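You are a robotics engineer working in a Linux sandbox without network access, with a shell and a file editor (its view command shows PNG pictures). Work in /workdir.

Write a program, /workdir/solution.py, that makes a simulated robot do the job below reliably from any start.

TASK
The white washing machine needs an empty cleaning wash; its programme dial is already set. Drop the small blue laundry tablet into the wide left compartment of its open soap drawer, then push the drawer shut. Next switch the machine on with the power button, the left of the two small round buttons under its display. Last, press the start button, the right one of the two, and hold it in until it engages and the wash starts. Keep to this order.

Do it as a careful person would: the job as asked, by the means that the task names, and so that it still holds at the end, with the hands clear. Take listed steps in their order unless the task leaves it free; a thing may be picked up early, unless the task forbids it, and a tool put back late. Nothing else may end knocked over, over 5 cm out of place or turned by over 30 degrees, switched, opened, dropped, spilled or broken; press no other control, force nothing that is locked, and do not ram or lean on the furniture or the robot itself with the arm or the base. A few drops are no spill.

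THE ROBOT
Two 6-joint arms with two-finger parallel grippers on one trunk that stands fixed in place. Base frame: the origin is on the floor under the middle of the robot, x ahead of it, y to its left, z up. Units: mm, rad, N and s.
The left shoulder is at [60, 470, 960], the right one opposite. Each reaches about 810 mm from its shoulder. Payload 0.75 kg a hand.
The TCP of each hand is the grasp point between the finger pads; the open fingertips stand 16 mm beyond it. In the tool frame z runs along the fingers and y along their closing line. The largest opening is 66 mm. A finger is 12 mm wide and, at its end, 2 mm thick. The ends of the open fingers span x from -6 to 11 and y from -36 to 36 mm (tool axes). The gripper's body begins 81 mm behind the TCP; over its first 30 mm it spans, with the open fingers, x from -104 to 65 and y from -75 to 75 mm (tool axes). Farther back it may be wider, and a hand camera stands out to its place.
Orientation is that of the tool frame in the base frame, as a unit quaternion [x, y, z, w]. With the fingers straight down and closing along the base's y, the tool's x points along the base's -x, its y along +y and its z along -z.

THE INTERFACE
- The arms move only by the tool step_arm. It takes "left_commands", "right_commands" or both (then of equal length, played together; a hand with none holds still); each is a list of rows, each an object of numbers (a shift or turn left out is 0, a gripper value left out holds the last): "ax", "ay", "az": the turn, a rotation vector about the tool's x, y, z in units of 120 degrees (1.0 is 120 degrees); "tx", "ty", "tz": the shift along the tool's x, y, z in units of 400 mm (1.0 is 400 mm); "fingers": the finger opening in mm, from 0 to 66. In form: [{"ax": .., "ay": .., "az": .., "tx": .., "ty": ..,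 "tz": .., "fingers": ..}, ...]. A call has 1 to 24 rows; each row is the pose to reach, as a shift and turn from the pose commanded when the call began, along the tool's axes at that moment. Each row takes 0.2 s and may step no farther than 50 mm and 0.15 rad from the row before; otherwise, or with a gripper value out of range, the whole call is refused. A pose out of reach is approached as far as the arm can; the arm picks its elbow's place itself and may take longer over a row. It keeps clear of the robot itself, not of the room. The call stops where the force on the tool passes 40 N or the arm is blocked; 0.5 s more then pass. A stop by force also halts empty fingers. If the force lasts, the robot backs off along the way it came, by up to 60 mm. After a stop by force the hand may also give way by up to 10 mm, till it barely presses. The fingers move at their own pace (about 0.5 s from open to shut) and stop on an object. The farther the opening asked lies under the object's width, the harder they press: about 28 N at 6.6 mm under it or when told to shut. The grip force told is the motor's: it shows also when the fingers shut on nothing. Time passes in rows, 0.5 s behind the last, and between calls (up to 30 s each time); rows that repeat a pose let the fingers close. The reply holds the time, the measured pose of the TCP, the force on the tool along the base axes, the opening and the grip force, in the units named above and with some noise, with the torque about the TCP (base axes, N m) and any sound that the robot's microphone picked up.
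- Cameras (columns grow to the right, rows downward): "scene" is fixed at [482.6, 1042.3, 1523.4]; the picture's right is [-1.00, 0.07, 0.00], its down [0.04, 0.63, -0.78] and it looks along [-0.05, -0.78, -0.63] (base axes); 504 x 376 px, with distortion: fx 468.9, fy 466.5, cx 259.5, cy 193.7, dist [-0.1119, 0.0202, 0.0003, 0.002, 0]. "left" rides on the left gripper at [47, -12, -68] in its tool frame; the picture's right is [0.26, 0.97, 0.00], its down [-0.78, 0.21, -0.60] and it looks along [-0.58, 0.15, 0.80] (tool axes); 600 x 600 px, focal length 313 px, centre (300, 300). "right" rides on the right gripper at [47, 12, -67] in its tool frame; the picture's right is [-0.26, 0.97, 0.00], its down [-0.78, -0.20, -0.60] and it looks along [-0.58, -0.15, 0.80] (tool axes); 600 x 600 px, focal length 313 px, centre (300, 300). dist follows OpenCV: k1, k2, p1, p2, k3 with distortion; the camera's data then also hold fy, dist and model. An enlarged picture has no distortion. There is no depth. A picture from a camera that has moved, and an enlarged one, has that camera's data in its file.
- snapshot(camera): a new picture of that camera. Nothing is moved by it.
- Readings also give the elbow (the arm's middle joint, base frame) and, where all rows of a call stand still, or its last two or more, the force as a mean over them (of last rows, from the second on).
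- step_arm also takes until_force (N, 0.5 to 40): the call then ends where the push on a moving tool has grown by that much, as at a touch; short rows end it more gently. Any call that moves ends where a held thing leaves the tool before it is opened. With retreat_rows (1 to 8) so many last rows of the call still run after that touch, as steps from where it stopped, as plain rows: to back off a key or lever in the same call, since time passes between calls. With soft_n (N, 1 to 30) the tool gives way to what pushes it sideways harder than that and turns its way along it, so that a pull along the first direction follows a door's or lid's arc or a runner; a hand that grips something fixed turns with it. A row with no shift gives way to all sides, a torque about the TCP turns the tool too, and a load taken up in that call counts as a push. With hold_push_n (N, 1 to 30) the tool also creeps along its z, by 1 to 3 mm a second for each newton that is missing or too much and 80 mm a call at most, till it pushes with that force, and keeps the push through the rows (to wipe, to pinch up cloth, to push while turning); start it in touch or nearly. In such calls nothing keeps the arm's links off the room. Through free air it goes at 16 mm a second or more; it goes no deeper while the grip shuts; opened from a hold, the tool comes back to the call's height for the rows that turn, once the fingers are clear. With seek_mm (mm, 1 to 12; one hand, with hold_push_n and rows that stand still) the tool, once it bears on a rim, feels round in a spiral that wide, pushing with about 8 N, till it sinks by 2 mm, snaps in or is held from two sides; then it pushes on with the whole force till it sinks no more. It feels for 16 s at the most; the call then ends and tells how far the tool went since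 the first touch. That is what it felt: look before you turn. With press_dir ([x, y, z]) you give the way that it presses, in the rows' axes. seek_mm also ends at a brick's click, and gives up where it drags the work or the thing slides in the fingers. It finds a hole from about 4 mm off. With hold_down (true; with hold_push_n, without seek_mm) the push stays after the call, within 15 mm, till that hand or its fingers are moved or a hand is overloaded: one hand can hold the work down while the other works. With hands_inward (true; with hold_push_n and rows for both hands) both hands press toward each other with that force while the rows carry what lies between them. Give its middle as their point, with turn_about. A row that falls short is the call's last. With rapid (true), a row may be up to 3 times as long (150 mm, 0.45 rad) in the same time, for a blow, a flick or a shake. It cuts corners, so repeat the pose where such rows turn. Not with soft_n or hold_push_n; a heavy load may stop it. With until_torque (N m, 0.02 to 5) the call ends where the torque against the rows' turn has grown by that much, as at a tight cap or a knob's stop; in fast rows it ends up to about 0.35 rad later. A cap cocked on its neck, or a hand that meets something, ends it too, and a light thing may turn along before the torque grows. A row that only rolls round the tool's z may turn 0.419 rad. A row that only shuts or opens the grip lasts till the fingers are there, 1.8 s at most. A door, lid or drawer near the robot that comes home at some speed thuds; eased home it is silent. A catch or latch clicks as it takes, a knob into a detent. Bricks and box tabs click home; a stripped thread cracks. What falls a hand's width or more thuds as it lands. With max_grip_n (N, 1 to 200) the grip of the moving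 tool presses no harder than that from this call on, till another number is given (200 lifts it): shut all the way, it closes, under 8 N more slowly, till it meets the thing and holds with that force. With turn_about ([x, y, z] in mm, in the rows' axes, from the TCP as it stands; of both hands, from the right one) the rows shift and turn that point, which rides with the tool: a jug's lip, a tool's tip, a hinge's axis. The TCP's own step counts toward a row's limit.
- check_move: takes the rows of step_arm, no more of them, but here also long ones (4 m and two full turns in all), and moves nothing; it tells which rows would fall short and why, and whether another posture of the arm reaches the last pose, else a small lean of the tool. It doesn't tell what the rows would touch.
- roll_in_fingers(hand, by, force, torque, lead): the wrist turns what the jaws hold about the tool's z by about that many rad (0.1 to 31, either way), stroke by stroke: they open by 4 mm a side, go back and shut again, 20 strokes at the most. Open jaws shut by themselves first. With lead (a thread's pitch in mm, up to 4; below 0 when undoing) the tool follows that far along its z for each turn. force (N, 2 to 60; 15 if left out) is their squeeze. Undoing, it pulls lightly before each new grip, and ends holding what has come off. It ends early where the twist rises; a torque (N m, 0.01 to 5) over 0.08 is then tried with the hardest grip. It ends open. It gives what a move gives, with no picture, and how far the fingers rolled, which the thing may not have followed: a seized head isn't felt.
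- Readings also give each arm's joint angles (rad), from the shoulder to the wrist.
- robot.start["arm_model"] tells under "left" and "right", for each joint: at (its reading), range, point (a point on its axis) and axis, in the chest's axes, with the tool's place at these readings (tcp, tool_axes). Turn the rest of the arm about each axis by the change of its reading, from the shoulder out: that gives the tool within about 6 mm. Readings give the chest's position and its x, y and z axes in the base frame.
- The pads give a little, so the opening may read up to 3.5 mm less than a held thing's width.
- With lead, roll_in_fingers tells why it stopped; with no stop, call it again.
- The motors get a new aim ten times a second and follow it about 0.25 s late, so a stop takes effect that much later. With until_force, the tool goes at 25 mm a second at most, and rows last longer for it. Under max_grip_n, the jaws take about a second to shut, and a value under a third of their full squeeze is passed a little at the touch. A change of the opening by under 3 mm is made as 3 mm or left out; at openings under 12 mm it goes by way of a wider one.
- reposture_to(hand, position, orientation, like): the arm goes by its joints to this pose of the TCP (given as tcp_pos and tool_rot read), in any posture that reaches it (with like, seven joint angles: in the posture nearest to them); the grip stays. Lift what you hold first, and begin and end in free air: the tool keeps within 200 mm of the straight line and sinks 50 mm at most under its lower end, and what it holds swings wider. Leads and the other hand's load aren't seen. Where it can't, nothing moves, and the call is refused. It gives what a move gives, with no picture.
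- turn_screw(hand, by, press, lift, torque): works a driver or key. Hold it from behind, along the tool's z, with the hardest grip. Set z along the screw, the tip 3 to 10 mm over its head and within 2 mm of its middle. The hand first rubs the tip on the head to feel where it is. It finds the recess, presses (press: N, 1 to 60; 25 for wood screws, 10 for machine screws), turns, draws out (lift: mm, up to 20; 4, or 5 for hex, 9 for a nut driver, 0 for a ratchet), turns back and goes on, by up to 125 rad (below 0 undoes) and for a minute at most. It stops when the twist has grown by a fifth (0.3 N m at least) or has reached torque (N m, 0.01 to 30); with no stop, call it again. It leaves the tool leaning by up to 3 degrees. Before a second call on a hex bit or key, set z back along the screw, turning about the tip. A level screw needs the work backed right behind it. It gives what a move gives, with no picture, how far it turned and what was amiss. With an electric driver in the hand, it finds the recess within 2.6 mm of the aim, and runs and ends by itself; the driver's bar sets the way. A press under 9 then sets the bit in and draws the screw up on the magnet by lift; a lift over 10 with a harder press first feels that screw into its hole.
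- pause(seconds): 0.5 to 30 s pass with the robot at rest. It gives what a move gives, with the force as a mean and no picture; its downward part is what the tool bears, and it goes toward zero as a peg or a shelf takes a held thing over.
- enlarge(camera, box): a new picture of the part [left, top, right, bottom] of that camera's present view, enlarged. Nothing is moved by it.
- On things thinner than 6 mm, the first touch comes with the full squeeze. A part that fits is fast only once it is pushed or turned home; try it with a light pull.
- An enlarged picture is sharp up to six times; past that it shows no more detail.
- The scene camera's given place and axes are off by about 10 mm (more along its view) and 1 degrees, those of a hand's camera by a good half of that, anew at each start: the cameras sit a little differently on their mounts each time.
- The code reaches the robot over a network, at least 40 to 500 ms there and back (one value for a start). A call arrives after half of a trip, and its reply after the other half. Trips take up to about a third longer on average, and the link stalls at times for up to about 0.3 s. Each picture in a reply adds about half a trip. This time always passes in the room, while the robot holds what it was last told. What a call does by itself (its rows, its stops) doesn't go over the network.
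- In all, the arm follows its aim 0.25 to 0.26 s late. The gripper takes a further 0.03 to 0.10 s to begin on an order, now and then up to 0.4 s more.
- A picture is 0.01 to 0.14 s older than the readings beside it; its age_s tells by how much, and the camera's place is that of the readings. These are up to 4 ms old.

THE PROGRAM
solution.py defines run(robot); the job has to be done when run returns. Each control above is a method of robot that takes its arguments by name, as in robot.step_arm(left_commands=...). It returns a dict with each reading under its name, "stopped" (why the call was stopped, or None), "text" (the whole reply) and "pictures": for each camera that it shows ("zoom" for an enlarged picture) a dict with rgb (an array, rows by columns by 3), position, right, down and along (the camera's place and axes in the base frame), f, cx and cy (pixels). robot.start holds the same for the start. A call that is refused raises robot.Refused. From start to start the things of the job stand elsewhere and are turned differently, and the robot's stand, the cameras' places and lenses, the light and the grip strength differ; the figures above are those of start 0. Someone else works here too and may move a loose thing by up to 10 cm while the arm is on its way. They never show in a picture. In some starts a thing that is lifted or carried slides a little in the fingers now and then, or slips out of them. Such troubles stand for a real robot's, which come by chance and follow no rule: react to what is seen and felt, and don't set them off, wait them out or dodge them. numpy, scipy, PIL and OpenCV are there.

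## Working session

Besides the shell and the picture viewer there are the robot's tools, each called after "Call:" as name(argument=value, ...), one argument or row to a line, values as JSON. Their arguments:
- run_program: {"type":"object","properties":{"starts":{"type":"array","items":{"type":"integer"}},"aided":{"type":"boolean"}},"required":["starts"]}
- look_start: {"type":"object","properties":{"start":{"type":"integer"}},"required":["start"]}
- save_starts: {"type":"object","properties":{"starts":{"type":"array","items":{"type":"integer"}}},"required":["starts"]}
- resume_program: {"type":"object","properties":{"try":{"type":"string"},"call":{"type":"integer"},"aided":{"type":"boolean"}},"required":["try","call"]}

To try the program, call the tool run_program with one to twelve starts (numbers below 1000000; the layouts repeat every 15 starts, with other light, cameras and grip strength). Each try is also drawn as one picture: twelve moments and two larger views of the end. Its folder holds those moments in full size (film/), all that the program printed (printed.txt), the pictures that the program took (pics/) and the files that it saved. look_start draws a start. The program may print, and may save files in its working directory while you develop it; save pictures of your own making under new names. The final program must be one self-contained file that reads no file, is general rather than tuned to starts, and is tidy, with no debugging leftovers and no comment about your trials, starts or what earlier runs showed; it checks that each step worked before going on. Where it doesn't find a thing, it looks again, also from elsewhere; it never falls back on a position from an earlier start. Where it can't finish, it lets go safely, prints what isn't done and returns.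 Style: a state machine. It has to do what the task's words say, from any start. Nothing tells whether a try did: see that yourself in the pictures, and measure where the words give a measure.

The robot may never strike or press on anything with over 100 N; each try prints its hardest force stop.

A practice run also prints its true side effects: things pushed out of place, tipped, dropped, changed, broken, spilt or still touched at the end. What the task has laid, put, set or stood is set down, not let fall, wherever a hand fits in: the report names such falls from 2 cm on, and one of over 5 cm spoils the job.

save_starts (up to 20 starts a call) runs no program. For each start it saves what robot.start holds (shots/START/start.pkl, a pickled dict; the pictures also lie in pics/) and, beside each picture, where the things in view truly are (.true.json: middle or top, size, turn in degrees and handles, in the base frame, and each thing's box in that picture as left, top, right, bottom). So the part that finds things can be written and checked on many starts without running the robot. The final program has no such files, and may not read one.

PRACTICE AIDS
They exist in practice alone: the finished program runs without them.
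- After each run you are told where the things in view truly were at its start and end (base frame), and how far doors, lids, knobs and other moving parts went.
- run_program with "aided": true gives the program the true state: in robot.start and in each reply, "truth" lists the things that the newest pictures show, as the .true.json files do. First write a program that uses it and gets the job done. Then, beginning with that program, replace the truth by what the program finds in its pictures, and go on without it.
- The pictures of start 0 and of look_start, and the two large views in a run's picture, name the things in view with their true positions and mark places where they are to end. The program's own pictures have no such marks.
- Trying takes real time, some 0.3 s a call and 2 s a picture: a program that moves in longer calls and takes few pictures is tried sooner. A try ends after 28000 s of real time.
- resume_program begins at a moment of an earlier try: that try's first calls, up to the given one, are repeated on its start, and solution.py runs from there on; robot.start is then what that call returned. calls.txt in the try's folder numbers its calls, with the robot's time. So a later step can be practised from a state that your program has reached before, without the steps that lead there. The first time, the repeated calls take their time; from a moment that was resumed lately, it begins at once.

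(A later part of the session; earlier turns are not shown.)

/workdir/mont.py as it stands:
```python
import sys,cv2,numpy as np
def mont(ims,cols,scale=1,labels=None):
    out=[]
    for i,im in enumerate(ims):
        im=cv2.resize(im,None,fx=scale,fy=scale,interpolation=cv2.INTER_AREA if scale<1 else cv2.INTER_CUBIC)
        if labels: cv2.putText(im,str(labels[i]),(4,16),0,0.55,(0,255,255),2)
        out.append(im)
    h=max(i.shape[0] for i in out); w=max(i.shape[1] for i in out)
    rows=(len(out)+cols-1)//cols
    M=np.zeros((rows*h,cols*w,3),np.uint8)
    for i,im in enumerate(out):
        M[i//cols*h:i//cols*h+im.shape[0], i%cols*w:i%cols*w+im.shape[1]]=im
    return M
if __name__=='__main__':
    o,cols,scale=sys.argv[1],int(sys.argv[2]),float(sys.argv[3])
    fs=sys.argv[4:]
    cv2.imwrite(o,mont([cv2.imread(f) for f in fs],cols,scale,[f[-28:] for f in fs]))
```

View /workdir/tmp/m.png

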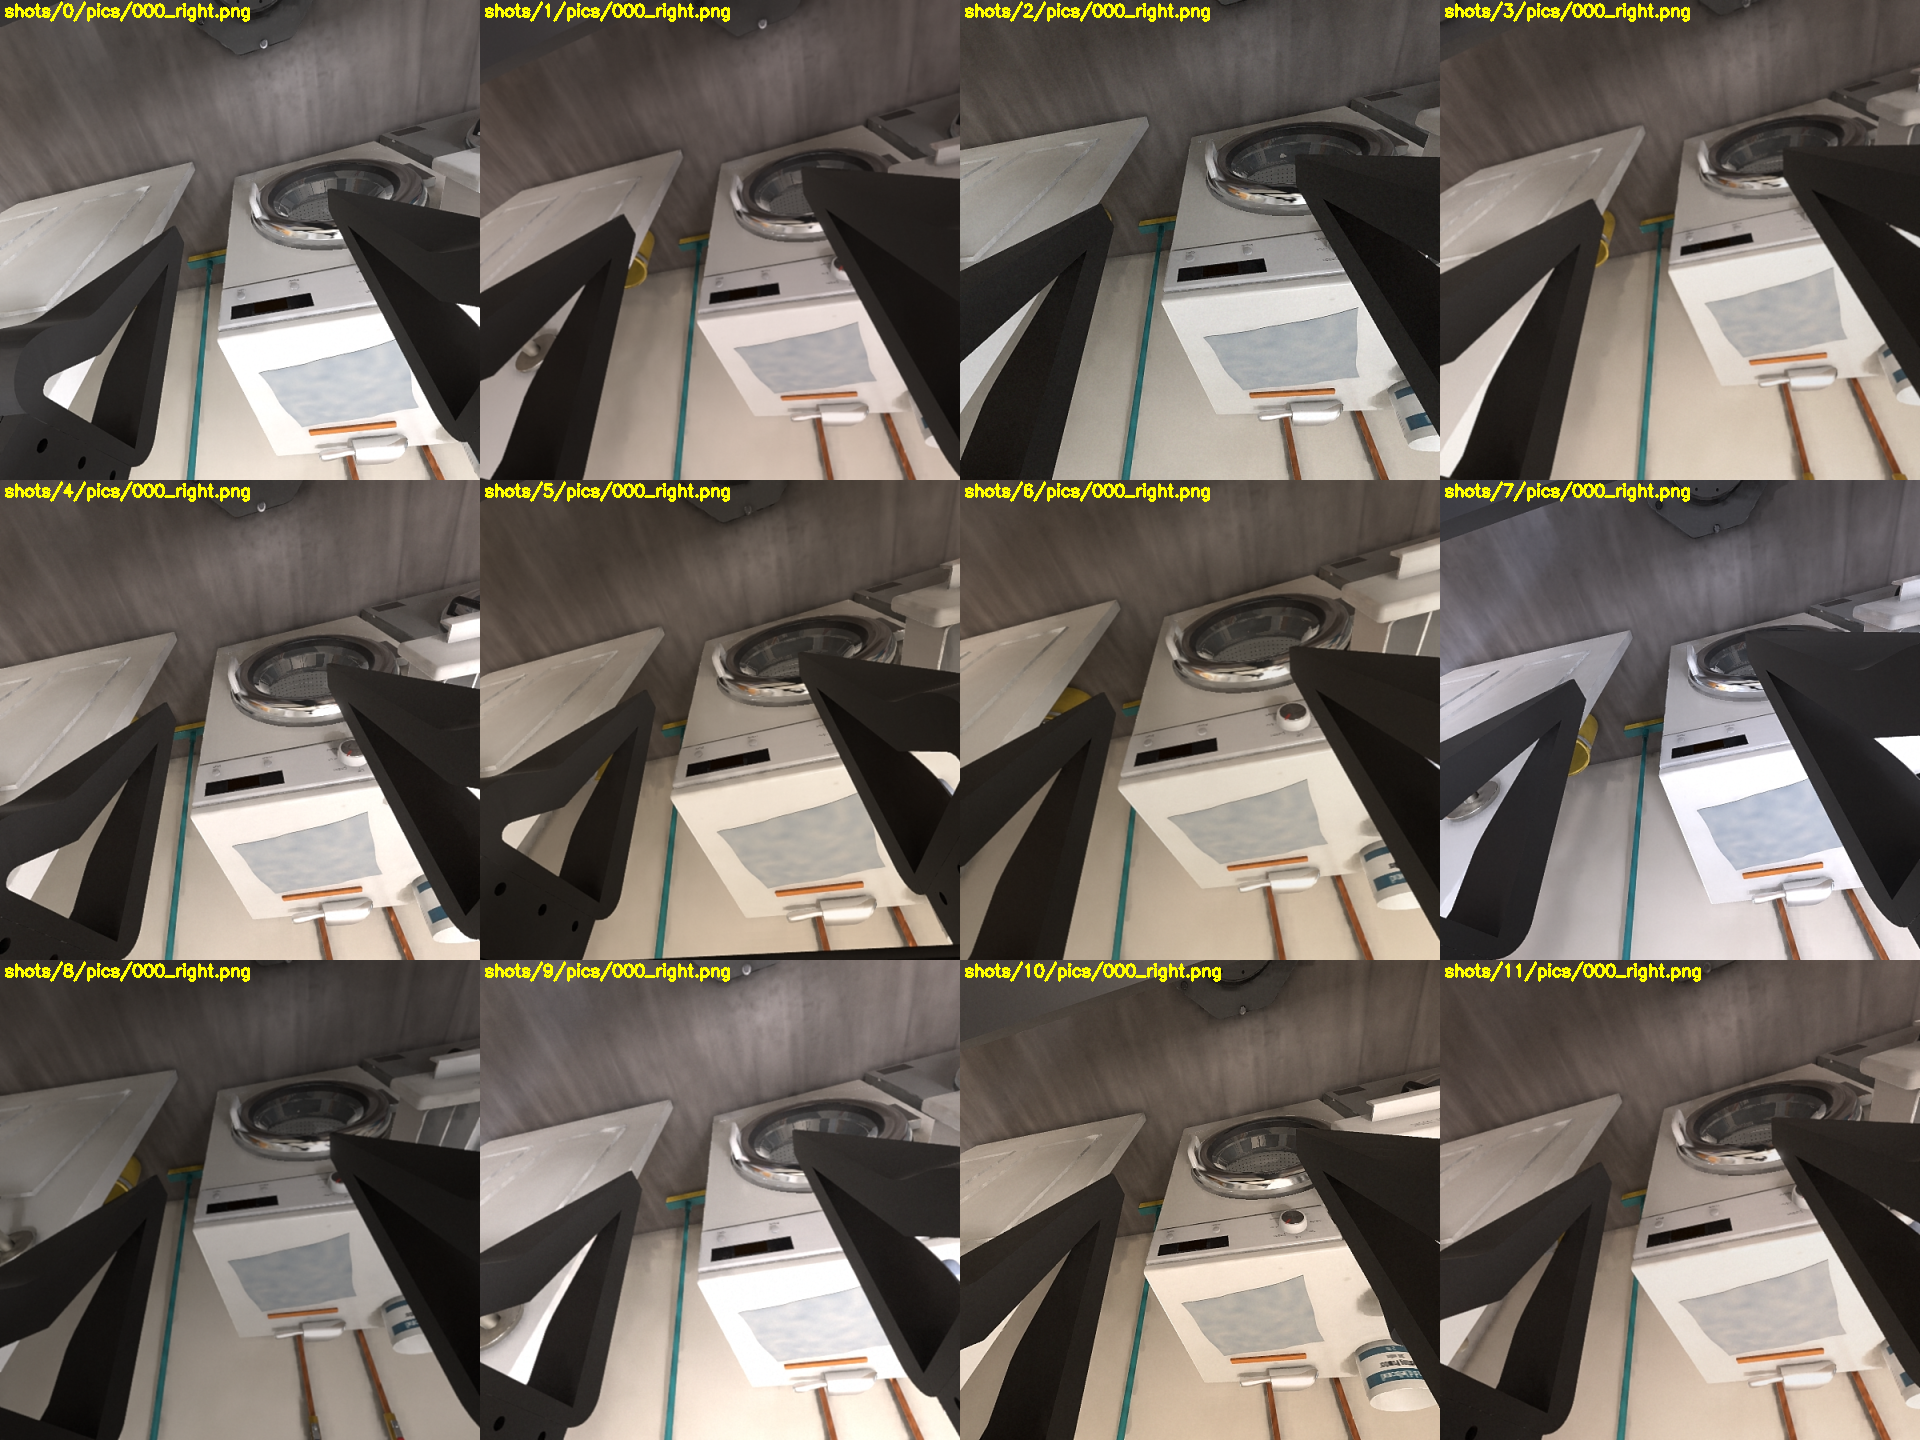

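View /workdir/tmp/m2.png

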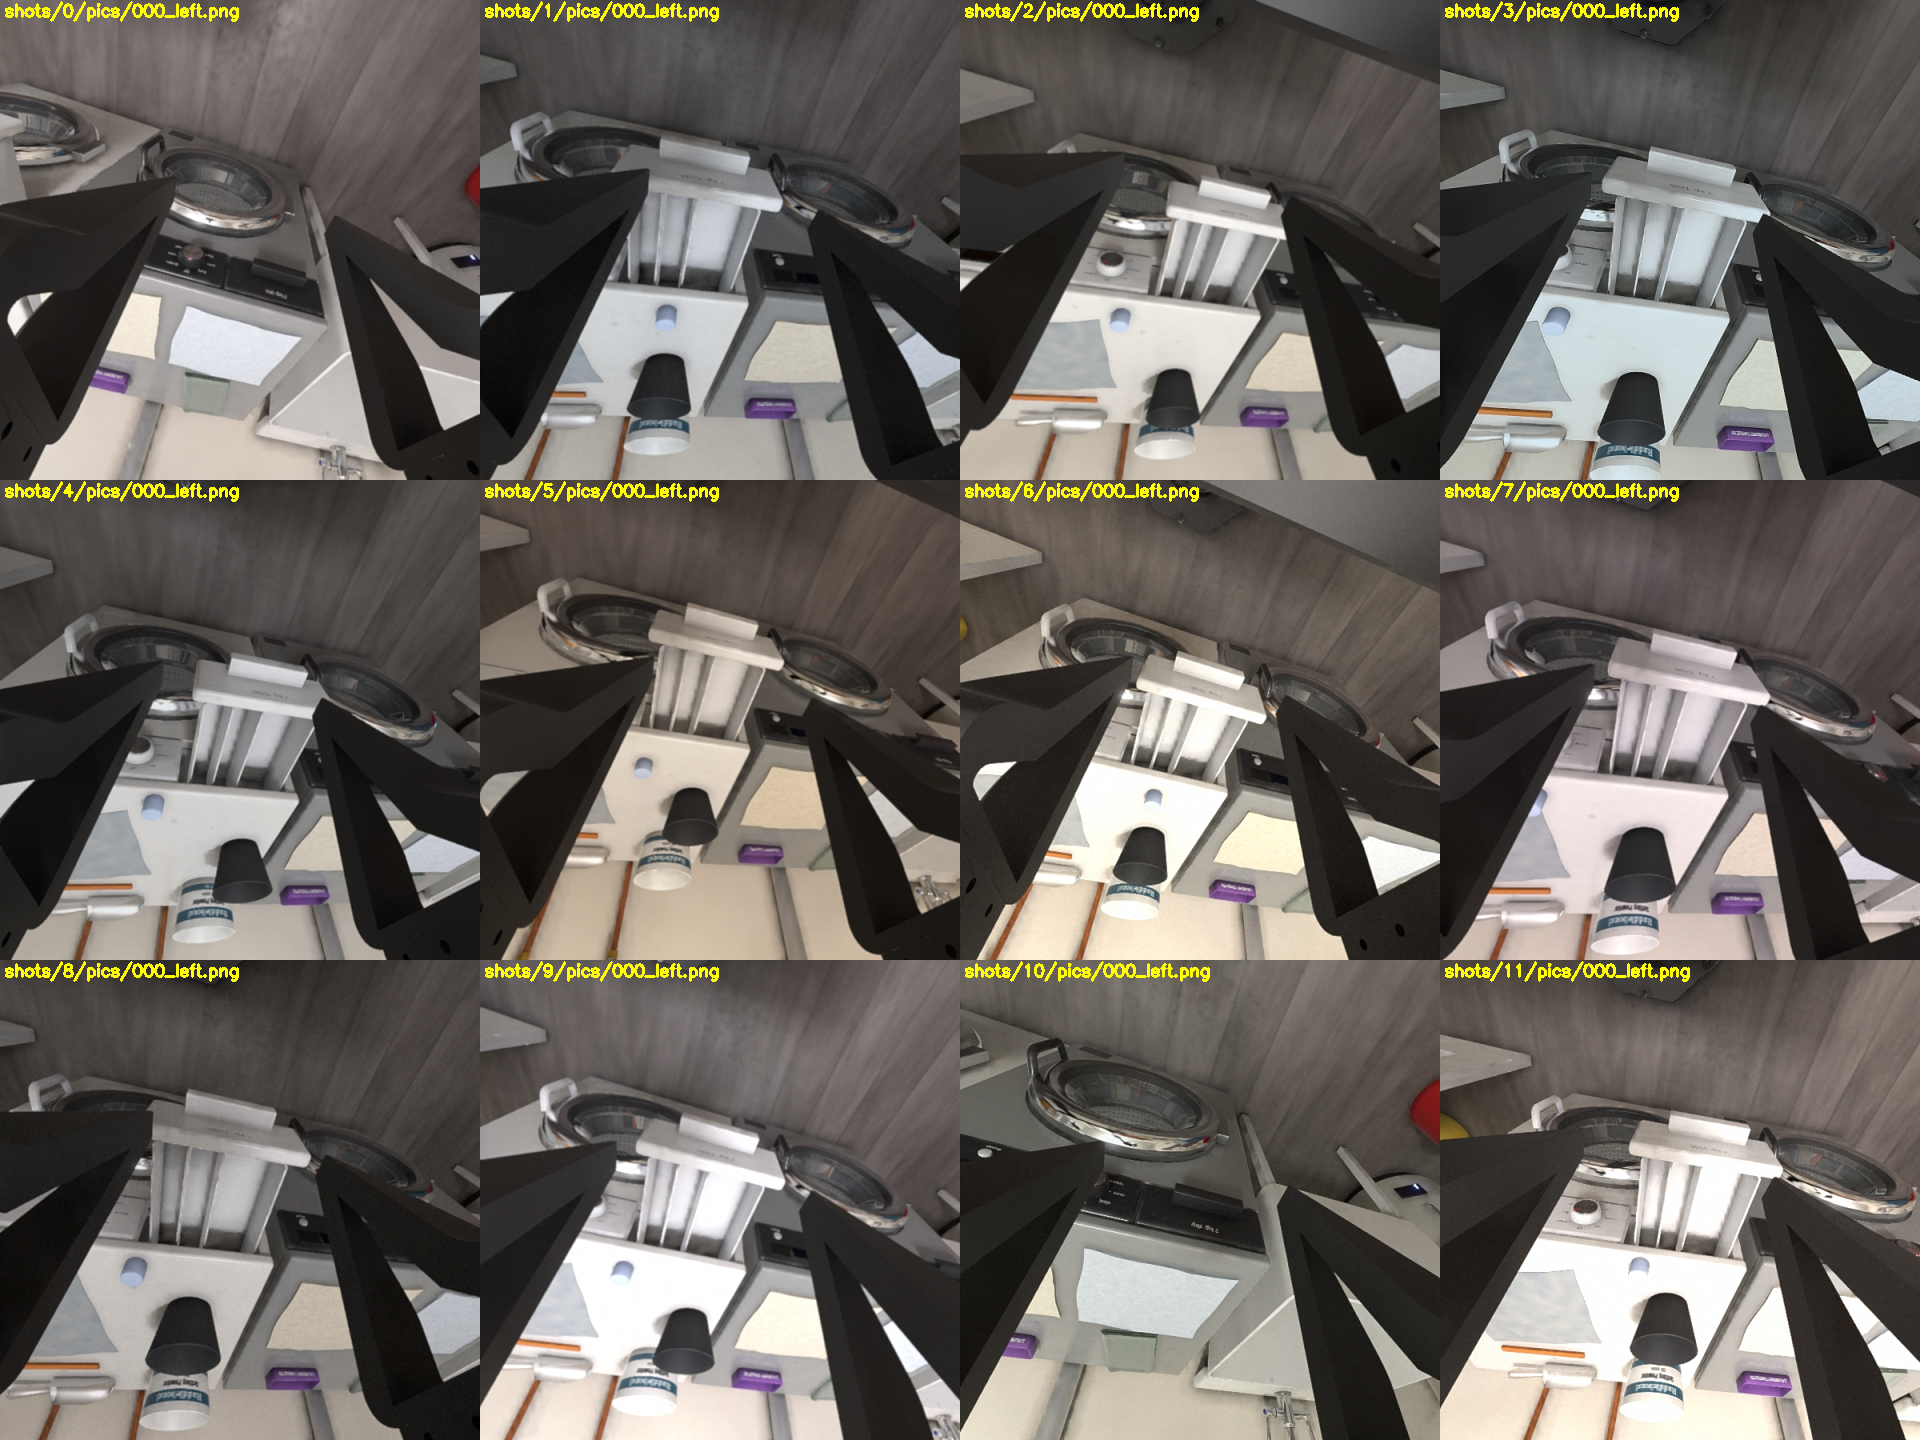

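```bash
cd /workdir; cat > camchk.py <<'E'
import json,pickle,sys,numpy as np
from scipy.spatial.transform import Rotation as Ro
np.set_printoptions(precision=2,suppress=True,linewidth=200)
for s in range(20):
    d=pickle.load(open(f'shots/{s}/start.pkl','rb'))
    for h in ('left','right'):
        p=d['pictures'][h];R=Ro.from_quat(d[h+'_tool_rot']).as_matrix();t=np.array(d[h+'_tcp_pos'])
        print(s,h,R.T@(p['position']-t),R.T@p['right'],R.T@p['along'],p['f'],p['cx'],p['cy'],p.get('dist'),d[h+'_opening'])
E
python3 camchk.py; python3 - <<'E'
import json
for s in (1,7,10):
  for x in json.load(open(f'/workdir/shots/{s}/pics/000_left.true.json'))['things']: print(s,x)
E
```

```text
0 left [ 47.63 -12.98 -67.65] [0.25 0.97 0.  ] [-0.58  0.15  0.8 ] 313.2 300.0 300.0 None 66.1
0 right [ 46.2   11.91 -65.87] [-0.26  0.97  0.  ] [-0.58 -0.15  0.8 ] 313.2 300.0 300.0 None 66.1
1 left [ 48.01 -13.59 -67.6 ] [0.26 0.97 0.  ] [-0.58  0.15  0.8 ] 313.2 300.0 300.0 None 66.0
1 right [ 47.42  11.85 -67.42] [-0.26  0.97  0.  ] [-0.58 -0.15  0.8 ] 313.2 300.0 300.0 None 66.0
2 left [ 47.27 -13.12 -67.75] [ 0.26  0.97 -0.  ] [-0.58  0.15  0.8 ] 313.2 300.0 300.0 None 65.9
2 right [ 47.02  12.79 -67.6 ] [-0.25  0.97 -0.  ] [-0.58 -0.15  0.8 ] 313.2 300.0 300.0 None 65.9
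3 left [ 47.97 -12.12 -67.83] [0.25 0.97 0.  ] [-0.58  0.15  0.8 ] 313.2 300.0 300.0 None 66.0
3 right [ 47.84  12.4  -67.3 ] [-0.26  0.97 -0.  ] [-0.58 -0.15  0.8 ] 313.2 300.0 300.0 None 66.0
4 left [ 47.42 -11.88 -67.67] [0.26 0.97 0.  ] [-0.58  0.15  0.8 ] 313.2 300.0 300.0 None 66.0
4 right [ 47.94  13.03 -67.15] [-0.26  0.97  0.  ] [-0.58 -0.15  0.8 ] 313.2 300.0 300.0 None 66.0
5 left [ 48.3  -12.16 -67.31] [0.26 0.97 0.  ] [-0.58  0.15  0.8 ] 313.2 300.0 300.0 None 65.9
5 right [ 48.25  12.39 -67.17] [-0.26  0.97  0.  ] [-0.58 -0.15  0.8 ] 313.2 300.0 300.0 None 65.9
6 left [ 48.28 -12.06 -67.51] [ 0.26  0.97 -0.  ] [-0.58  0.16  0.8 ] 313.2 300.0 300.0 None 66.1
6 right [ 48.15  12.66 -67.22] [-0.25  0.97 -0.  ] [-0.58 -0.15  0.8 ] 313.2 300.0 300.0 None 66.1
7 left [ 48.64 -12.36 -67.61] [ 0.26  0.97 -0.  ] [-0.58  0.15  0.8 ] 313.2 300.0 300.0 None 65.9
7 right [ 48.1   12.36 -67.21] [-0.26  0.97 -0.  ] [-0.58 -0.15  0.8 ] 313.2 300.0 300.0 None 65.9
8 left [ 48.48 -12.32 -67.64] [ 0.26  0.97 -0.  ] [-0.58  0.15  0.8 ] 313.2 300.0 300.0 None 66.0
8 right [ 47.91  12.75 -67.42] [-0.26  0.97 -0.  ] [-0.58 -0.15  0.8 ] 313.2 300.0 300.0 None 66.0
9 left [ 46.75 -12.45 -67.44] [ 0.26  0.97 -0.  ] [-0.58  0.15  0.8 ] 313.2 300.0 300.0 None 66.0
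9 right [ 47.24  12.93 -67.26] [-0.26  0.97  0.  ] [-0.58 -0.15  0.8 ] 313.2 300.0 300.0 None 66.0
10 left [ 47.92 -11.81 -67.74] [0.26 0.97 0.  ] [-0.58  0.15  0.8 ] 313.2 300.0 300.0 None 66.0
10 right [ 48.23  12.73 -67.43] [-0.25  0.97  0.  ] [-0.58 -0.15  0.8 ] 313.2 300.0 300.0 None 66.0
11 left [ 47.91 -13.36 -67.72] [ 0.26  0.97 -0.  ] [-0.58  0.15  0.8 ] 313.2 300.0 300.0 None 66.0
11 right [ 47.6   12.43 -67.24] [-0.26  0.97 -0.  ] [-0.58 -0.15  0.8 ] 313.2 300.0 300.0 None 66.0
12 left [ 45.19 -11.25 -64.55] [ 0.26  0.97 -0.  ] [-0.58  0.15  0.8 ] 313.2 300.0 300.0 None 66.0
12 right [ 47.9   12.69 -67.37] [-0.26  0.97 -0.  ] [-0.58 -0.15  0.8 ] 313.2 300.0 300.0 None 66.0
13 left [ 46.84 -12.34 -67.72] [0.26 0.97 0.  ] [-0.58  0.15  0.8 ] 313.2 300.0 300.0 None 66.0
13 right [ 47.28  12.92 -67.55] [-0.25  0.97  0.  ] [-0.58 -0.15  0.8 ] 313.2 300.0 300.0 None 66.0
14 left [ 46.64 -11.5  -67.56] [0.26 0.97 0.  ] [-0.58  0.15  0.8 ] 313.2 300.0 300.0 None 66.0
14 right [ 47.61  13.46 -67.23] [-0.26  0.97  0.  ] [-0.58 -0.16  0.8 ] 313.2 300.0 300.0 None 66.0
15 left [ 46.94 -13.36 -67.74] [0.25 0.97 0.  ] [-0.58  0.15  0.8 ] 313.2 300.0 300.0 None 65.9
15 right [ 47.08  12.48 -67.67] [-0.26  0.97  0.  ] [-0.58 -0.16  0.8 ] 313.2 300.0 300.0 None 65.9
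16 left [ 47.61 -13.28 -67.47] [0.26 0.97 0.  ] [-0.58  0.15  0.8 ] 313.2 300.0 300.0 None 65.9
16 right [ 47.18  12.29 -67.39] [-0.25  0.97  0.  ] [-0.58 -0.15  0.8 ] 313.2 300.0 300.0 None 65.9
17 left [ 47.41 -11.76 -67.71] [ 0.25  0.97 -0.  ] [-0.58  0.15  0.8 ] 313.2 300.0 300.0 None 65.9
17 right [ 48.11  12.99 -67.5 ] [-0.26  0.97 -0.  ] [-0.58 -0.15  0.8 ] 313.2 300.0 300.0 None 65.9
18 left [ 48.38 -12.52 -67.64] [0.26 0.97 0.  ] [-0.58  0.15  0.8 ] 313.2 300.0 300.0 None 66.0
18 right [ 47.41  12.52 -67.27] [-0.26  0.97  0.  ] [-0.58 -0.15  0.8 ] 313.2 300.0 300.0 None 66.0
19 left [ 47.52 -11.65 -67.62] [ 0.26  0.97 -0.  ] [-0.58  0.15  0.8 ] 313.2 300.0 300.0 None 66.1
19 right [ 48.73  13.23 -66.55] [-0.26  0.97  0.  ] [-0.58 -0.15  0.8 ] 313.2 300.0 300.0 None 66.1
1 {'name': 'laundry tablet', 'centre': [671.0, 189.0, 865.0], 'size': [32.0, 32.0, 30.0], 'yaw': 102.0, 'tilt': 0, 'foot_top_z': [850.0, 880.0], 'box': [219, 381, 247, 414]}
1 {'name': 'washer soap drawer inside', 'top': [560.0, 249.0, 741.0], 'size': [80.0, 150.0], 'yaw': -90.0}
1 {'name': 'washer soap drawer', 'centre': [537.0, 206.0, 770.0], 'handles': [[432.0, 210.0, 751.0]], 'moves': 'slides', 'axis': [-1.0, 0.0, 0.0], 'now': 180.0, 'shut_open': [0.0, 200.0], 'box': [165, 168, 378, 367]}
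1 {'name': 'washer power button', 'centre': [634.0, -130.0, 760.0], 'handles': [[632.0, -130.0, 760.0]], 'moves': 'slides', 'axis': [1.0, 0.0, 0.0], 'now': -0.0, 'shut_open': [0.0, 2.0]}
1 {'name': 'washer start button', 'centre': [634.0, -235.0, 760.0], 'handles': [[632.0, -235.0, 760.0]], 'moves': 'slides', 'axis': [1.0, 0.0, 0.0], 'now': -0.0, 'shut_open': [0.0, 2.0]}
1 {'name': 'washer program dial', 'centre': [626.0, 25.0, 776.0], 'handles': [[624.0, 25.0, 776.0]], 'moves': 'turns', 'axis': [1.0, 0.0, 0.0], 'pivot': [636.0, 25.0, 776.0], 'now': 45.0, 'shut_open': [0.0, 315.0]}
1 {'name': 'dryer start button', 'centre': [614.0, 385.0, 760.0], 'handles': [[612.0, 385.0, 760.0]], 'moves': 'slides', 'axis': [1.0, 0.0, 0.0], 'now': -0.0, 'shut_open': [0.0, 2.0], 'box': [369, 322, 380, 331]}
7 {'name': 'laundry tablet', 'centre': [626.0, 22.0, 865.0], 'size': [32.0, 32.0, 30.0], 'yaw': -68.0, 'tilt': 0, 'foot_top_z': [850.0, 880.0], 'box': [111, 386, 135, 421]}
7 {'name': 'washer soap drawer inside', 'top': [510.0, 249.0, 741.0], 'size': [80.0, 150.0], 'yaw': -90.0}
7 {'name': 'washer soap drawer', 'centre': [487.0, 206.0, 770.0], 'handles': [[382.0, 210.0, 751.0]], 'moves': 'slides', 'axis': [-1.0, 0.0, 0.0], 'now': 180.0, 'shut_open': [0.0, 200.0], 'box': [210, 186, 413, 382]}
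7 {'name': 'washer power button', 'centre': [584.0, -130.0, 760.0], 'handles': [[582.0, -130.0, 760.0]], 'moves': 'slides', 'axis': [1.0, 0.0, 0.0], 'now': -0.0, 'shut_open': [0.0, 2.0]}
7 {'name': 'washer start button', 'centre': [584.0, -235.0, 760.0], 'handles': [[582.0, -235.0, 760.0]], 'moves': 'slides', 'axis': [1.0, 0.0, 0.0], 'now': -0.0, 'shut_open': [0.0, 2.0]}
7 {'name': 'washer program dial', 'centre': [576.0, 25.0, 776.0], 'handles': [[574.0, 25.0, 776.0]], 'moves': 'turns', 'axis': [1.0, 0.0, 0.0], 'pivot': [586.0, 25.0, 776.0], 'now': 45.0, 'shut_open': [0.0, 315.0], 'box': [152, 316, 164, 338]}
7 {'name': 'dryer start button', 'centre': [564.0, 385.0, 760.0], 'handles': [[562.0, 385.0, 760.0]], 'moves': 'slides', 'axis': [1.0, 0.0, 0.0], 'now': -0.0, 'shut_open': [0.0, 2.0], 'box': [388, 338, 395, 347]}
7 {'name': 'utility room door lever', 'centre': [495.0, -535.0, 950.0], 'handles': [[565.0, -570.0, 950.0]], 'moves': 'turns', 'axis': [1.0, -0.03, 0.0], 'pivot': [517.0, -504.0, 950.0], 'now': -0.0, 'shut_open': [0.0, 40.0]}
7 {'name': 'rubber mixing bowl', 'centre': [734.0, 200.0, 893.0], 'size': [116.0, 113.0, 86.0], 'yaw': -90.0, 'tilt': 0, 'foot_top_z': [850.0, 936.0], 'box': [205, 433, 296, 529]}
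10 {'name': 'laundry tablet', 'centre': [609.0, 83.0, 865.0], 'size': [32.0, 32.0, 30.0], 'yaw': -148.0, 'tilt': 0, 'foot_top_z': [850.0, 880.0]}
10 {'name': 'washer soap drawer', 'centre': [487.0, 156.0, 770.0], 'handles': [[382.0, 160.0, 751.0]], 'moves': 'slides', 'axis': [-1.0, 0.0, 0.0], 'now': 180.0, 'shut_open': [0.0, 200.0]}
10 {'name': 'washer power button', 'centre': [584.0, -180.0, 760.0], 'handles': [[582.0, -180.0, 760.0]], 'moves': 'slides', 'axis': [1.0, 0.0, 0.0], 'now': -0.0, 'shut_open': [0.0, 2.0]}
10 {'name': 'washer start button', 'centre': [584.0, -285.0, 760.0], 'handles': [[582.0, -285.0, 760.0]], 'moves': 'slides', 'axis': [1.0, 0.0, 0.0], 'now': -0.0, 'shut_open': [0.0, 2.0]}
10 {'name': 'dryer program dial', 'centre': [556.0, 595.0, 776.0], 'handles': [[554.0, 595.0, 776.0]], 'moves': 'turns', 'axis': [1.0, 0.0, 0.0], 'pivot': [566.0, 595.0, 776.0], 'now': 0.0, 'shut_open': [0.0, 315.0], 'box': [160, 264, 186, 298]}
10 {'name': 'dryer water tank', 'centre': [638.0, 778.0, 768.0], 'handles': [[542.0, 780.0, 751.0]], 'moves': 'slides', 'axis': [-1.0, 0.0, 0.0], 'now': 0.0, 'shut_open': [0.0, 200.0], 'box': [218, 278, 383, 367]}
10 {'name': 'shop towel', 'centre': [737.0, 728.0, 853.0], 'corners': [[851.0, 608.0, 853.0], [856.0, 847.0, 853.0], [614.0, 854.0, 853.0], [610.0, 615.0, 854.0]], 'top_z': 855.0, 'own_corners': [[614.0, 854.0, 853.0], [610.0, 615.0, 854.0], [851.0, 608.0, 853.0], [856.0, 847.0, 853.0]], 'lies_open': 1.0, 'box': [146, 358, 349, 473]}
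10 {'name': 'dryer power button', 'centre': [564.0, 440.0, 760.0], 'handles': [[562.0, 440.0, 760.0]], 'moves': 'slides', 'axis': [1.0, 0.0, 0.0], 'now': -0.0, 'shut_open': [0.0, 2.0], 'box': [23, 236, 41, 246]}
```

Call:
look_start(
  start=7,
)

```text
time_s: 0.0
left_tcp_pos: [324.1, 143.4, 1031.8]
left_tool_rot: [0.0, 1.0, 0.004, -0.004]
left_contact_force: [0.1, -1.1, -0.3]
left_wrist_torque: [-0.05, -0.01, 0.01]
left_opening: 65.9
left_finger_force: 0.1
left_joint angles: [0.89, 0.216, 0.0, 1.384, 0.0, 1.553, 0.89]
left_elbow: [136.9, 375.0, 1240.0]
right_tcp_pos: [310.4, -171.3, 1104.2]
right_tool_rot: [0.0, 1.0, -0.004, -0.003]
right_contact_force: [0.0, -0.7, -0.2]
right_wrist_torque: [0.03, 0.02, 0.01]
right_opening: 65.9
right_finger_force: 0.0
right_joint angles: [0.874, 0.126, 0.0, 1.265, 0.0, 1.763, 0.873]
right_elbow: [121.9, -396.0, 1250.1]
chest position: [0.0, -0.0, 960.1]
chest axes: [[1.0, 0.0, 0.0], [0.0, 1.0, 0.0], [0.0, 0.0, 1.0]]
pictures: runs/002_start7/pics/000_scene.png, runs/002_start7/pics/000_right.png, runs/002_start7/pics/000_left.png
```

```bash
cd /workdir; ls -R runs | head -30; python3 mont.py tmp/m.png 3 1.1 runs/002_start7/pics/000_*.png
cat > camchk2.py <<'E'
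import json,pickle,sys,numpy as np
np.set_printoptions(precision=1,suppress=True,linewidth=200)
for s in range(20):
    d=pickle.load(open(f'shots/{s}/start.pkl','rb'))
    o=[]
    for h in ('left','right'):
        p=d['pictures'][h]
        for t in json.load(open(f'shots/{s}/pics/000_{h}.true.json'))['things']:
            if 'box' in t and ('button' in t['name'] or 'tablet' in t['name']):
                v=np.array(t['centre'])-p['position'];u=np.array([v@p['right'],v@p['down']])/(v@p['along'])*p['f']+300
                b=t['box'];c=np.array([b[0]+b[2],b[1]+b[3]])/2
                o.append(f"{h[0]} {t['name'][-12:]} {c-u}")
    print(s,o)
E
python3 camchk2.py
```

```text
runs:
002_start7

runs/002_start7:
pics

runs/002_start7/pics:
000_left.json
000_left.png
000_right.json
000_right.png
000_scene.json
000_scene.png
0 ['r power button [ 6.3 15.4]', 'r start button [ 8.2 15.5]']
1 ['l undry tablet [  8.7 -12. ]', 'l start button [  2.5 -19.4]', 'r power button [ 20.3 -11.7]', 'r start button [ 19.4 -12.6]']
2 ['l undry tablet [-8.3 -2.4]', 'r power button [ -5.4 -14.2]', 'r start button [ -7.4 -18.3]']
3 ['l undry tablet [ 1.8 12.6]', 'l start button [0.3 6.3]', 'r power button [ 18.  -16.3]', 'r start button [ 16.1 -15.7]']
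4 ['l undry tablet [-5.1 -7. ]', 'r power button [-11.    4.2]', 'r start button [-9.7  4.6]']
5 ['l undry tablet [ -6.9 -15.8]', 'r undry tablet [ 15.7 -11.6]', 'r power button [8.  2.5]', 'r start button [10.   3.5]']
6 ['l undry tablet [ -0.4 -10.4]', 'r undry tablet [ -4.3 -24. ]', 'r power button [ -9.8 -19.3]', 'r start button [ -9.4 -17.9]']
7 ['l undry tablet [-10.7   9. ]', 'l start button [-18.6  -5.8]', 'r power button [-6.4 12.1]', 'r start button [-5.9 12.1]']
8 ['l undry tablet [-10.3  -4.2]', 'l start button [ -9.7 -14.7]', 'r power button [-22.2 -19.6]', 'r start button [-22.6 -23.3]']
9 ['l undry tablet [-9.1  2.5]', 'r undry tablet [-10.7 -11.2]', 'r power button [-3.9 -6.5]', 'r start button [-3.  -7.5]']
10 ['l power button [-24.4 -32.9]', 'r power button [7.5 4.3]', 'r start button [6.1 2.3]']
11 ['l undry tablet [24.7 10.6]', 'r undry tablet [ -0.6 -25.1]', 'r power button [ 9.6 -9.2]', 'r start button [10.  -7.4]']
12 ['l undry tablet [ 2.1 -1.3]', 'r power button [2.8 6. ]', 'r start button [2.9 9.1]']
13 ['r power button [-9.9 -1.6]', 'r start button [-8.9  0.7]']
14 ['r power button [  6.3 -15.6]', 'r start button [  3.6 -20.3]']
15 ['l undry tablet [-8.4 16.3]', 'r power button [ 4.2 17.7]', 'r start button [ 2.1 17.4]']
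16 ['r power button [17.7 -4.6]', 'r start button [17.4 -6.4]']
17 ['l undry tablet [-2.5  4. ]', 'l start button [-4.3  1.1]', 'r power button [ -7.2 -13.8]', 'r start button [ -7.3 -17.1]']
18 ['l undry tablet [ 1.4 11.5]', 'r power button [ 12.5 -12.4]', 'r start button [ 10.  -12.7]']
19 ['l undry tablet [-11.3  -8.1]', 'r undry tablet [-8.   3.6]', 'r power button [-8.   2.4]', 'r start button [-8.9  1.6]']
```

View /workdir/tmp/m.png

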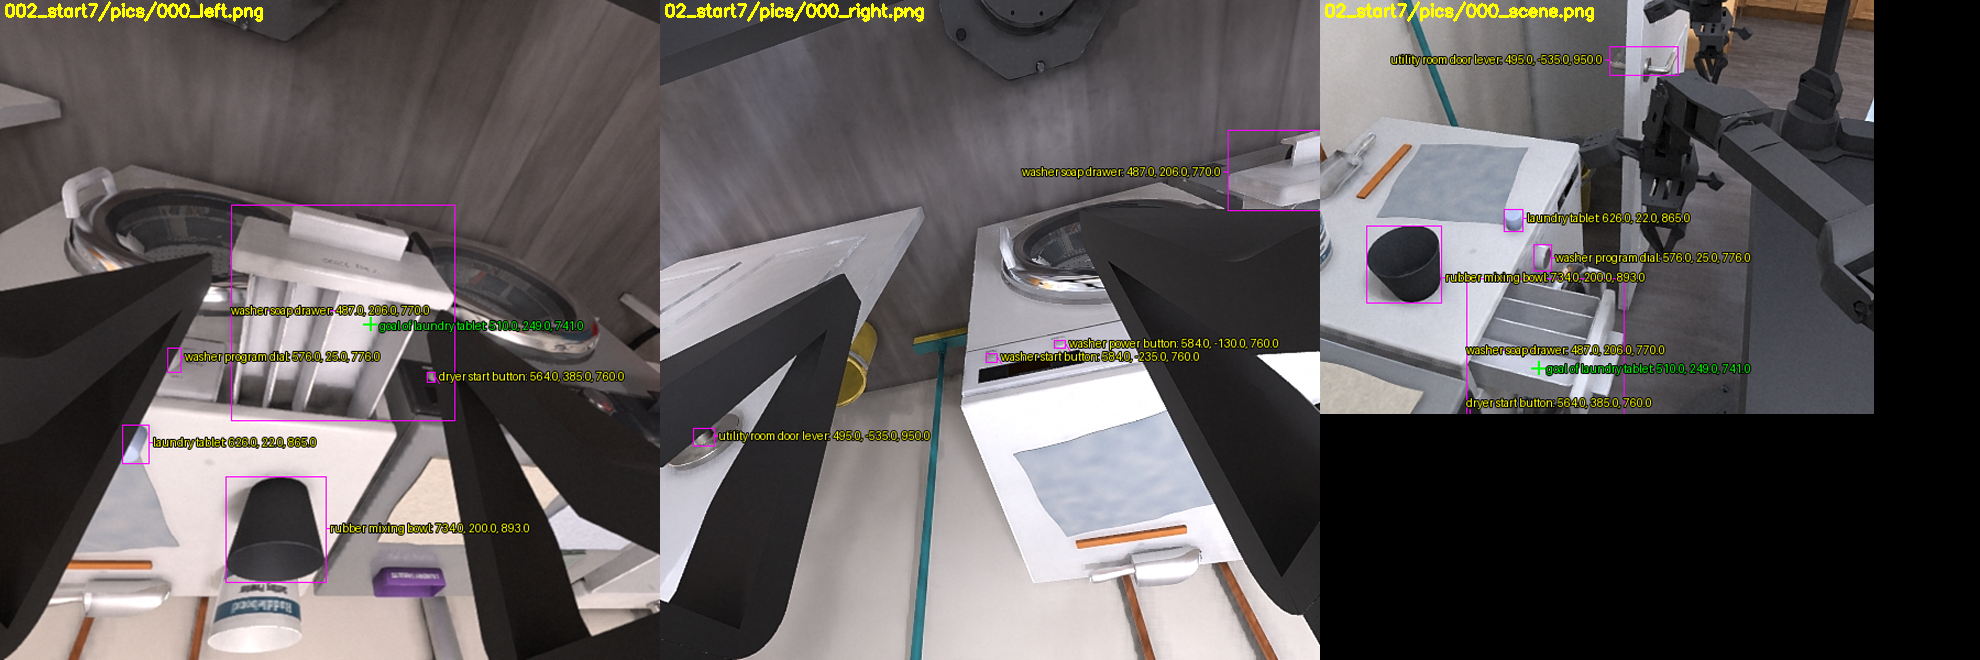

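```bash
cd /workdir; mkdir -p dev; cat > dev/base.py <<'E'
import numpy as np, cv2, pickle
from scipy.spatial.transform import Rotation as Ro
np.set_printoptions(precision=1,suppress=True,linewidth=200)
def toolR(yaw,tilt,roll=0):
    # degrees; tilt from straight down toward heading yaw
    return (Ro.from_euler('z',yaw,degrees=True)*Ro.from_euler('y',180-tilt,degrees=True)*Ro.from_euler('z',roll,degrees=True)).as_matrix()
LOG=[]
class Arm:
    def __init__(s,robot,hand):
        s.robot=robot;s.hand=hand;s.last=robot.start
    def pose(s):
        return np.array(s.last[s.hand+'_tcp_pos'],float),Ro.from_quat(s.last[s.hand+'_tool_rot']).as_matrix()
    def rows(s,dp,dr,fingers=None,step=40,rstep=0.12,nmin=1):
        n=max(nmin,int(np.ceil(max(np.linalg.norm(dp)/step,np.linalg.norm(dr)/rstep))))
        out=[]
        for i in range(1,n+1):
            t=dp*i/n/400;a=dr*i/n/(2*np.pi/3)
            r=dict(tx=t[0],ty=t[1],tz=t[2],ax=a[0],ay=a[1],az=a[2]);r={k:float(v) for k,v in r.items()}
            if fingers is not None:r['fingers']=fingers
            out.append(r)
        return out
    def call(s,rows,**k):
        r=s.robot.step_arm(**{s.hand+'_commands':rows},**k);s.last=r;LOG.append(('step',s.hand,rows,k,r));return r
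    def go(s,p,R=None,fingers=None,step=40,tag='',**k):
        p0,R0=s.pose()
        if R is None:R=R0
        rows=s.rows(R0.T@(np.array(p,float)-p0),Ro.from_matrix(R0.T@R).as_rotvec(),fingers,step)
        r=s.call(rows[:24],**k)
        p1,R1=s.pose()
        print(tag,s.hand,'t',r['time_s'],'to',np.array(p,float),'err',p1-p,np.degrees(Ro.from_matrix(R1@R.T).as_rotvec()),'F',r[s.hand+'_contact_force'],'open',r[s.hand+'_opening'],r['stopped'],list(r.get('pictures',{})))
        return r
    def snap(s,cam=None):
        r=s.robot.snapshot(camera=cam or s.hand);LOG.append(('snap',s.hand,cam,None,r));return r
def truth(r):
    t=r['truth']
    if isinstance(t,dict):t=t['things']
    return {x['name']:x for x in t}
def dump():
    pickle.dump(LOG,open('log.pkl','wb'))
E
cat > dev/e1.py <<'E'
def run(robot):
    print(type(robot.start['truth']))
    T=truth(robot.start)
    L=Arm(robot,'left');R=Arm(robot,'right')
    pw=np.array(T['washer power button']['centre']);X0=pw[0]+2;Y0=pw[1]+130
    r=L.call([{'fingers':0}]);print(r['text']);print(r.keys())
    r=L.snap();print(r['text'])
    L.go([X0-200,Y0+240,1030],toolR(0,0),66);L.snap()
    L.go([X0-200,Y0+240,950],toolR(0,0),66);L.snap()
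    L.go([X0-140,Y0+240,950],toolR(0,0),66);L.snap()
    L.go([X0-100,Y0+240,900],toolR(0,15),66);L.snap()
    L.go([X0-100,Y0+140,960],toolR(-35,30),66);L.snap()
    L.go([X0-50,Y0+100,950],toolR(-35,45),66);L.snap();L.snap('scene')
    L.go([X0-250,Y0+300,1000],toolR(0,10),66)
    R.go([X0-250,Y0-180,950],toolR(0,10),66);R.snap()
    R.go([X0-200,Y0-180,820],toolR(0,40),66);R.snap()
    R.go([X0-130,Y0-180,780],toolR(0,60),66);R.snap()
    R.go([X0-130,Y0-180,780],toolR(0,60),0);R.snap()
    R.go([X0-60,Y0-130,770],toolR(0,70),0);R.snap()
    r=robot.enlarge(camera='right',box=[200,150,400,350]);print(r['text']);print({k:v for k,v in r['pictures']['zoom'].items() if k!='rgb'},r['pictures']['zoom']['rgb'].shape)
    R.snap('scene')
    dump()
E
cat dev/base.py dev/e1.py > solution.py
```

```text
(no output)
```

Call:
run_program(
  starts=[7],
  aided=true,
)

```text
start 7: the program ran to its end; ended at 26 s after 28 calls; force stops 0; side effects: none; picture: runs/003_start7/film.png
truly, at the start (base frame, mm): laundry tablet middle [626.0, 22.0, 865.0], turned -68.0 degrees; washer soap drawer inside top [510.0, 249.0, 741.0], turned -90.0 degrees; washer soap drawer middle [487.0, 206.0, 770.0], slid to 180.0 (shut 0.0, open 200.0); washer power button middle [584.0, -130.0, 760.0], slid to -0.0 (shut 0.0, open 2.0); washer start button middle [584.0, -235.0, 760.0], slid to -0.0 (shut 0.0, open 2.0); washer program dial middle [576.0, 25.0, 776.0], turned to 45.0 degrees (shut 0.0, open 315.0); dryer start button middle [564.0, 385.0, 760.0], slid to -0.0 (shut 0.0, open 2.0); utility room door lever middle [495.0, -535.0, 950.0], turned to -0.0 degrees (shut 0.0, open 40.0); rubber mixing bowl middle [734.0, 200.0, 893.0], turned -90.0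 degrees
truly, at the end (base frame, mm): laundry tablet middle [626.0, 22.0, 865.0], turned -68.0 degrees; washer soap drawer inside top [510.0, 249.0, 741.0], turned -90.0 degrees; washer soap drawer middle [487.0, 206.0, 770.0], slid to 180.0 (shut 0.0, open 200.0); washer power button middle [584.0, -130.0, 760.0], slid to -0.0 (shut 0.0, open 2.0); washer start button middle [584.0, -235.0, 760.0], slid to -0.0 (shut 0.0, open 2.0); washer program dial middle [576.0, 25.0, 776.0], turned to 45.0 degrees (shut 0.0, open 315.0); painter rag middle [807.0, -81.0, 851.0], its own corners [[647.0, 24.0, 851.0], [698.0, -231.0, 852.0], [957.0, -183.0, 851.0], [906.0, 72.0, 852.0]], 100% lying open; dryer start button middle [564.0, 385.0, 760.0], slid to -0.0 (shut 0.0, open 2.0); washer door middle [583.0, 18.0, 442.0], turned to 0.0 degrees (shut 0.0, open 130.0); rubber mixing bowl middle [734.0, 200.0, 893.0], turned -90.0 degrees; utility room door lever middle [495.0, -535.0, 950.0], turned to -0.0 degrees (shut 0.0, open 40.0)
truly, parts that move: washer soap drawer slides from 0 (shut) to 200 (open) mm: 180 at the start, 180 to 180 on the way, 180 at the end; washer power button slides from 0 (shut) to 2 (open) mm: -0 at the start, -0 to -0 on the way, -0 at the end; washer start button slides from 0 (shut) to 2 (open) mm: -0 at the start, -0 to -0 on the way, -0 at the end; washer program dial turns from 0 (shut) to 315 (open) degrees: 45 at the start, 45 to 45 on the way, 45 at the end; dryer start button slides from 0 (shut) to 2 (open) mm: -0 at the start, -0 to -0 on the way, -0 at the end; utility room door lever turns from 0 (shut) to 40 (open) degrees: -0 at the start, -0 to -0 on the way, -0 at the end; dryer power button slides from 0 (shut) to 2 (open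) mm: -0 at the start, -0 to -0 on the way, -0 at the end; dryer program dial turns from 0 (shut) to 315 (open) degrees: 0 at the start, 0 to 0 on the way, 0 at the end
ight_contact_force: [-0.8, -2.2, -1.0]
right_mean force: [-0.15, -1.43, -1.08]
right_wrist_torque: [0.08, 0.06, 0.05]
right_opening: 65.9
right_finger_force: 0.1
right_joint angles: [0.874, 0.126, 0.0, 1.265, -0.002, 1.763, 0.873]
right_elbow: [121.9, -396.0, 1250.1]
left joints allow a turn about the tool's z of: [3.84, -2.094]
chest position: [0.0, -0.0, 960.1]
chest axes: [[1.0, 0.0, 0.0], [0.0, 1.0, 0.0], [0.0, 0.0, 1.0]]
dict_keys(['stopped', 'text', 'time_s', 'left_tcp_pos', 'left_tool_rot', 'left_contact_force', 'left_mean force', 'left_wrist_torque', 'left_opening', 'left_finger_force', 'left_joint angles', 'left_elbow', 'right_tcp_pos', 'right_tool_rot', 'right_contact_force', 'right_mean force', 'right_wrist_torque', 'right_opening', 'right_finger_force', 'right_joint angles', 'right_elbow', "left joints allow a turn about the tool's z of", 'chest position', 'chest axes', 'truth', 'pictures'])
taken
 left t 3.1 to [ 386.  240. 1030.] err [ 0.6 -1.9 -8.8] [0.7 0.9 0. ] F [15.5, -11.4, 4.0] open 65.9 None []
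 left t 4.6 to [386. 240. 950.] err [-0.2  0.  12.8] [-1.  -1.1 -0. ] F [3.2, -2.6, 4.8] open 65.9 None []
 left t 6.2 to [446. 240. 950.] err [-3.4 -0.4 -1.6] [-0.5  0.1  0.1] F [-14.9, 7.0, -2.0] open 65.9 None []
 left t 8.1 to [486. 240. 900.] err [4.  1.3 4.5] [ 0.1 -0.1  0.1] F [2.6, -0.1, 5.9] open 65.9 None []
 left t 10.5 to [486. 140. 960.] err [ -3.3   4.  -27.3] [2.1 2.1 0.4] F [2.4, -1.6, -7.3] open 65.9 None []
 left t 12.3 to [536. 100. 950.] err [ 0.4 -0.1 24.7] [-1.2 -1.6 -0.4] F [-11.9, 12.5, 0.5] open 65.9 None []
 left t 15.4 to [ 336.  300. 1000.] err [ 3.3 -5.6 -8.4] [-0.1 -0.1 -0.6] F [11.1, -8.9, 0.2] open 65.9 None []
 right t 16.9 to [ 336. -180.  950.] err [ 0.1 -0.5  3.6] [ 0.4  0.1 -0.2] F [3.8, 4.0, 5.3] open 65.9 None []
 right t 19.1 to [ 386. -180.  820.] err [1.9 1.9 4.1] [ 0.6 -0.3 -0.5] F [2.1, 1.6, 4.7] open 65.9 None []
 right t 20.9 to [ 456. -180.  780.] err [-5.5 -0.4 -2.8] [-0.4  0.7  0.7] F [-6.8, -8.3, 8.3] open 65.9 None []
 right t 22.7 to [ 456. -180.  780.] err [ 1.3  1.3 -0.5] [-0.1 -0.1  0.1] F [-6.6, -9.3, 7.4] open 0.0 None []
 right t 24.4 to [ 526. -130.  770.] err [-1.9 -2.5 -0.7] [0.  0.4 0.2] F [-7.9, -9.8, 9.3] open 0.0 None []
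3.00 times; it has an f, cx and cy of its own
{'position': array([ 445. , -120. ,  746.4]), 'right': array([0.1, 1. , 0.2]), 'down': array([-0.3, -0.2,  0.9]), 'along': array([ 1. , -0.1,  0.3]), 'f': 939.6, 'cx': 300.0, 'cy': 450.0, 'age_s': 0.094} (600, 600, 3)
```

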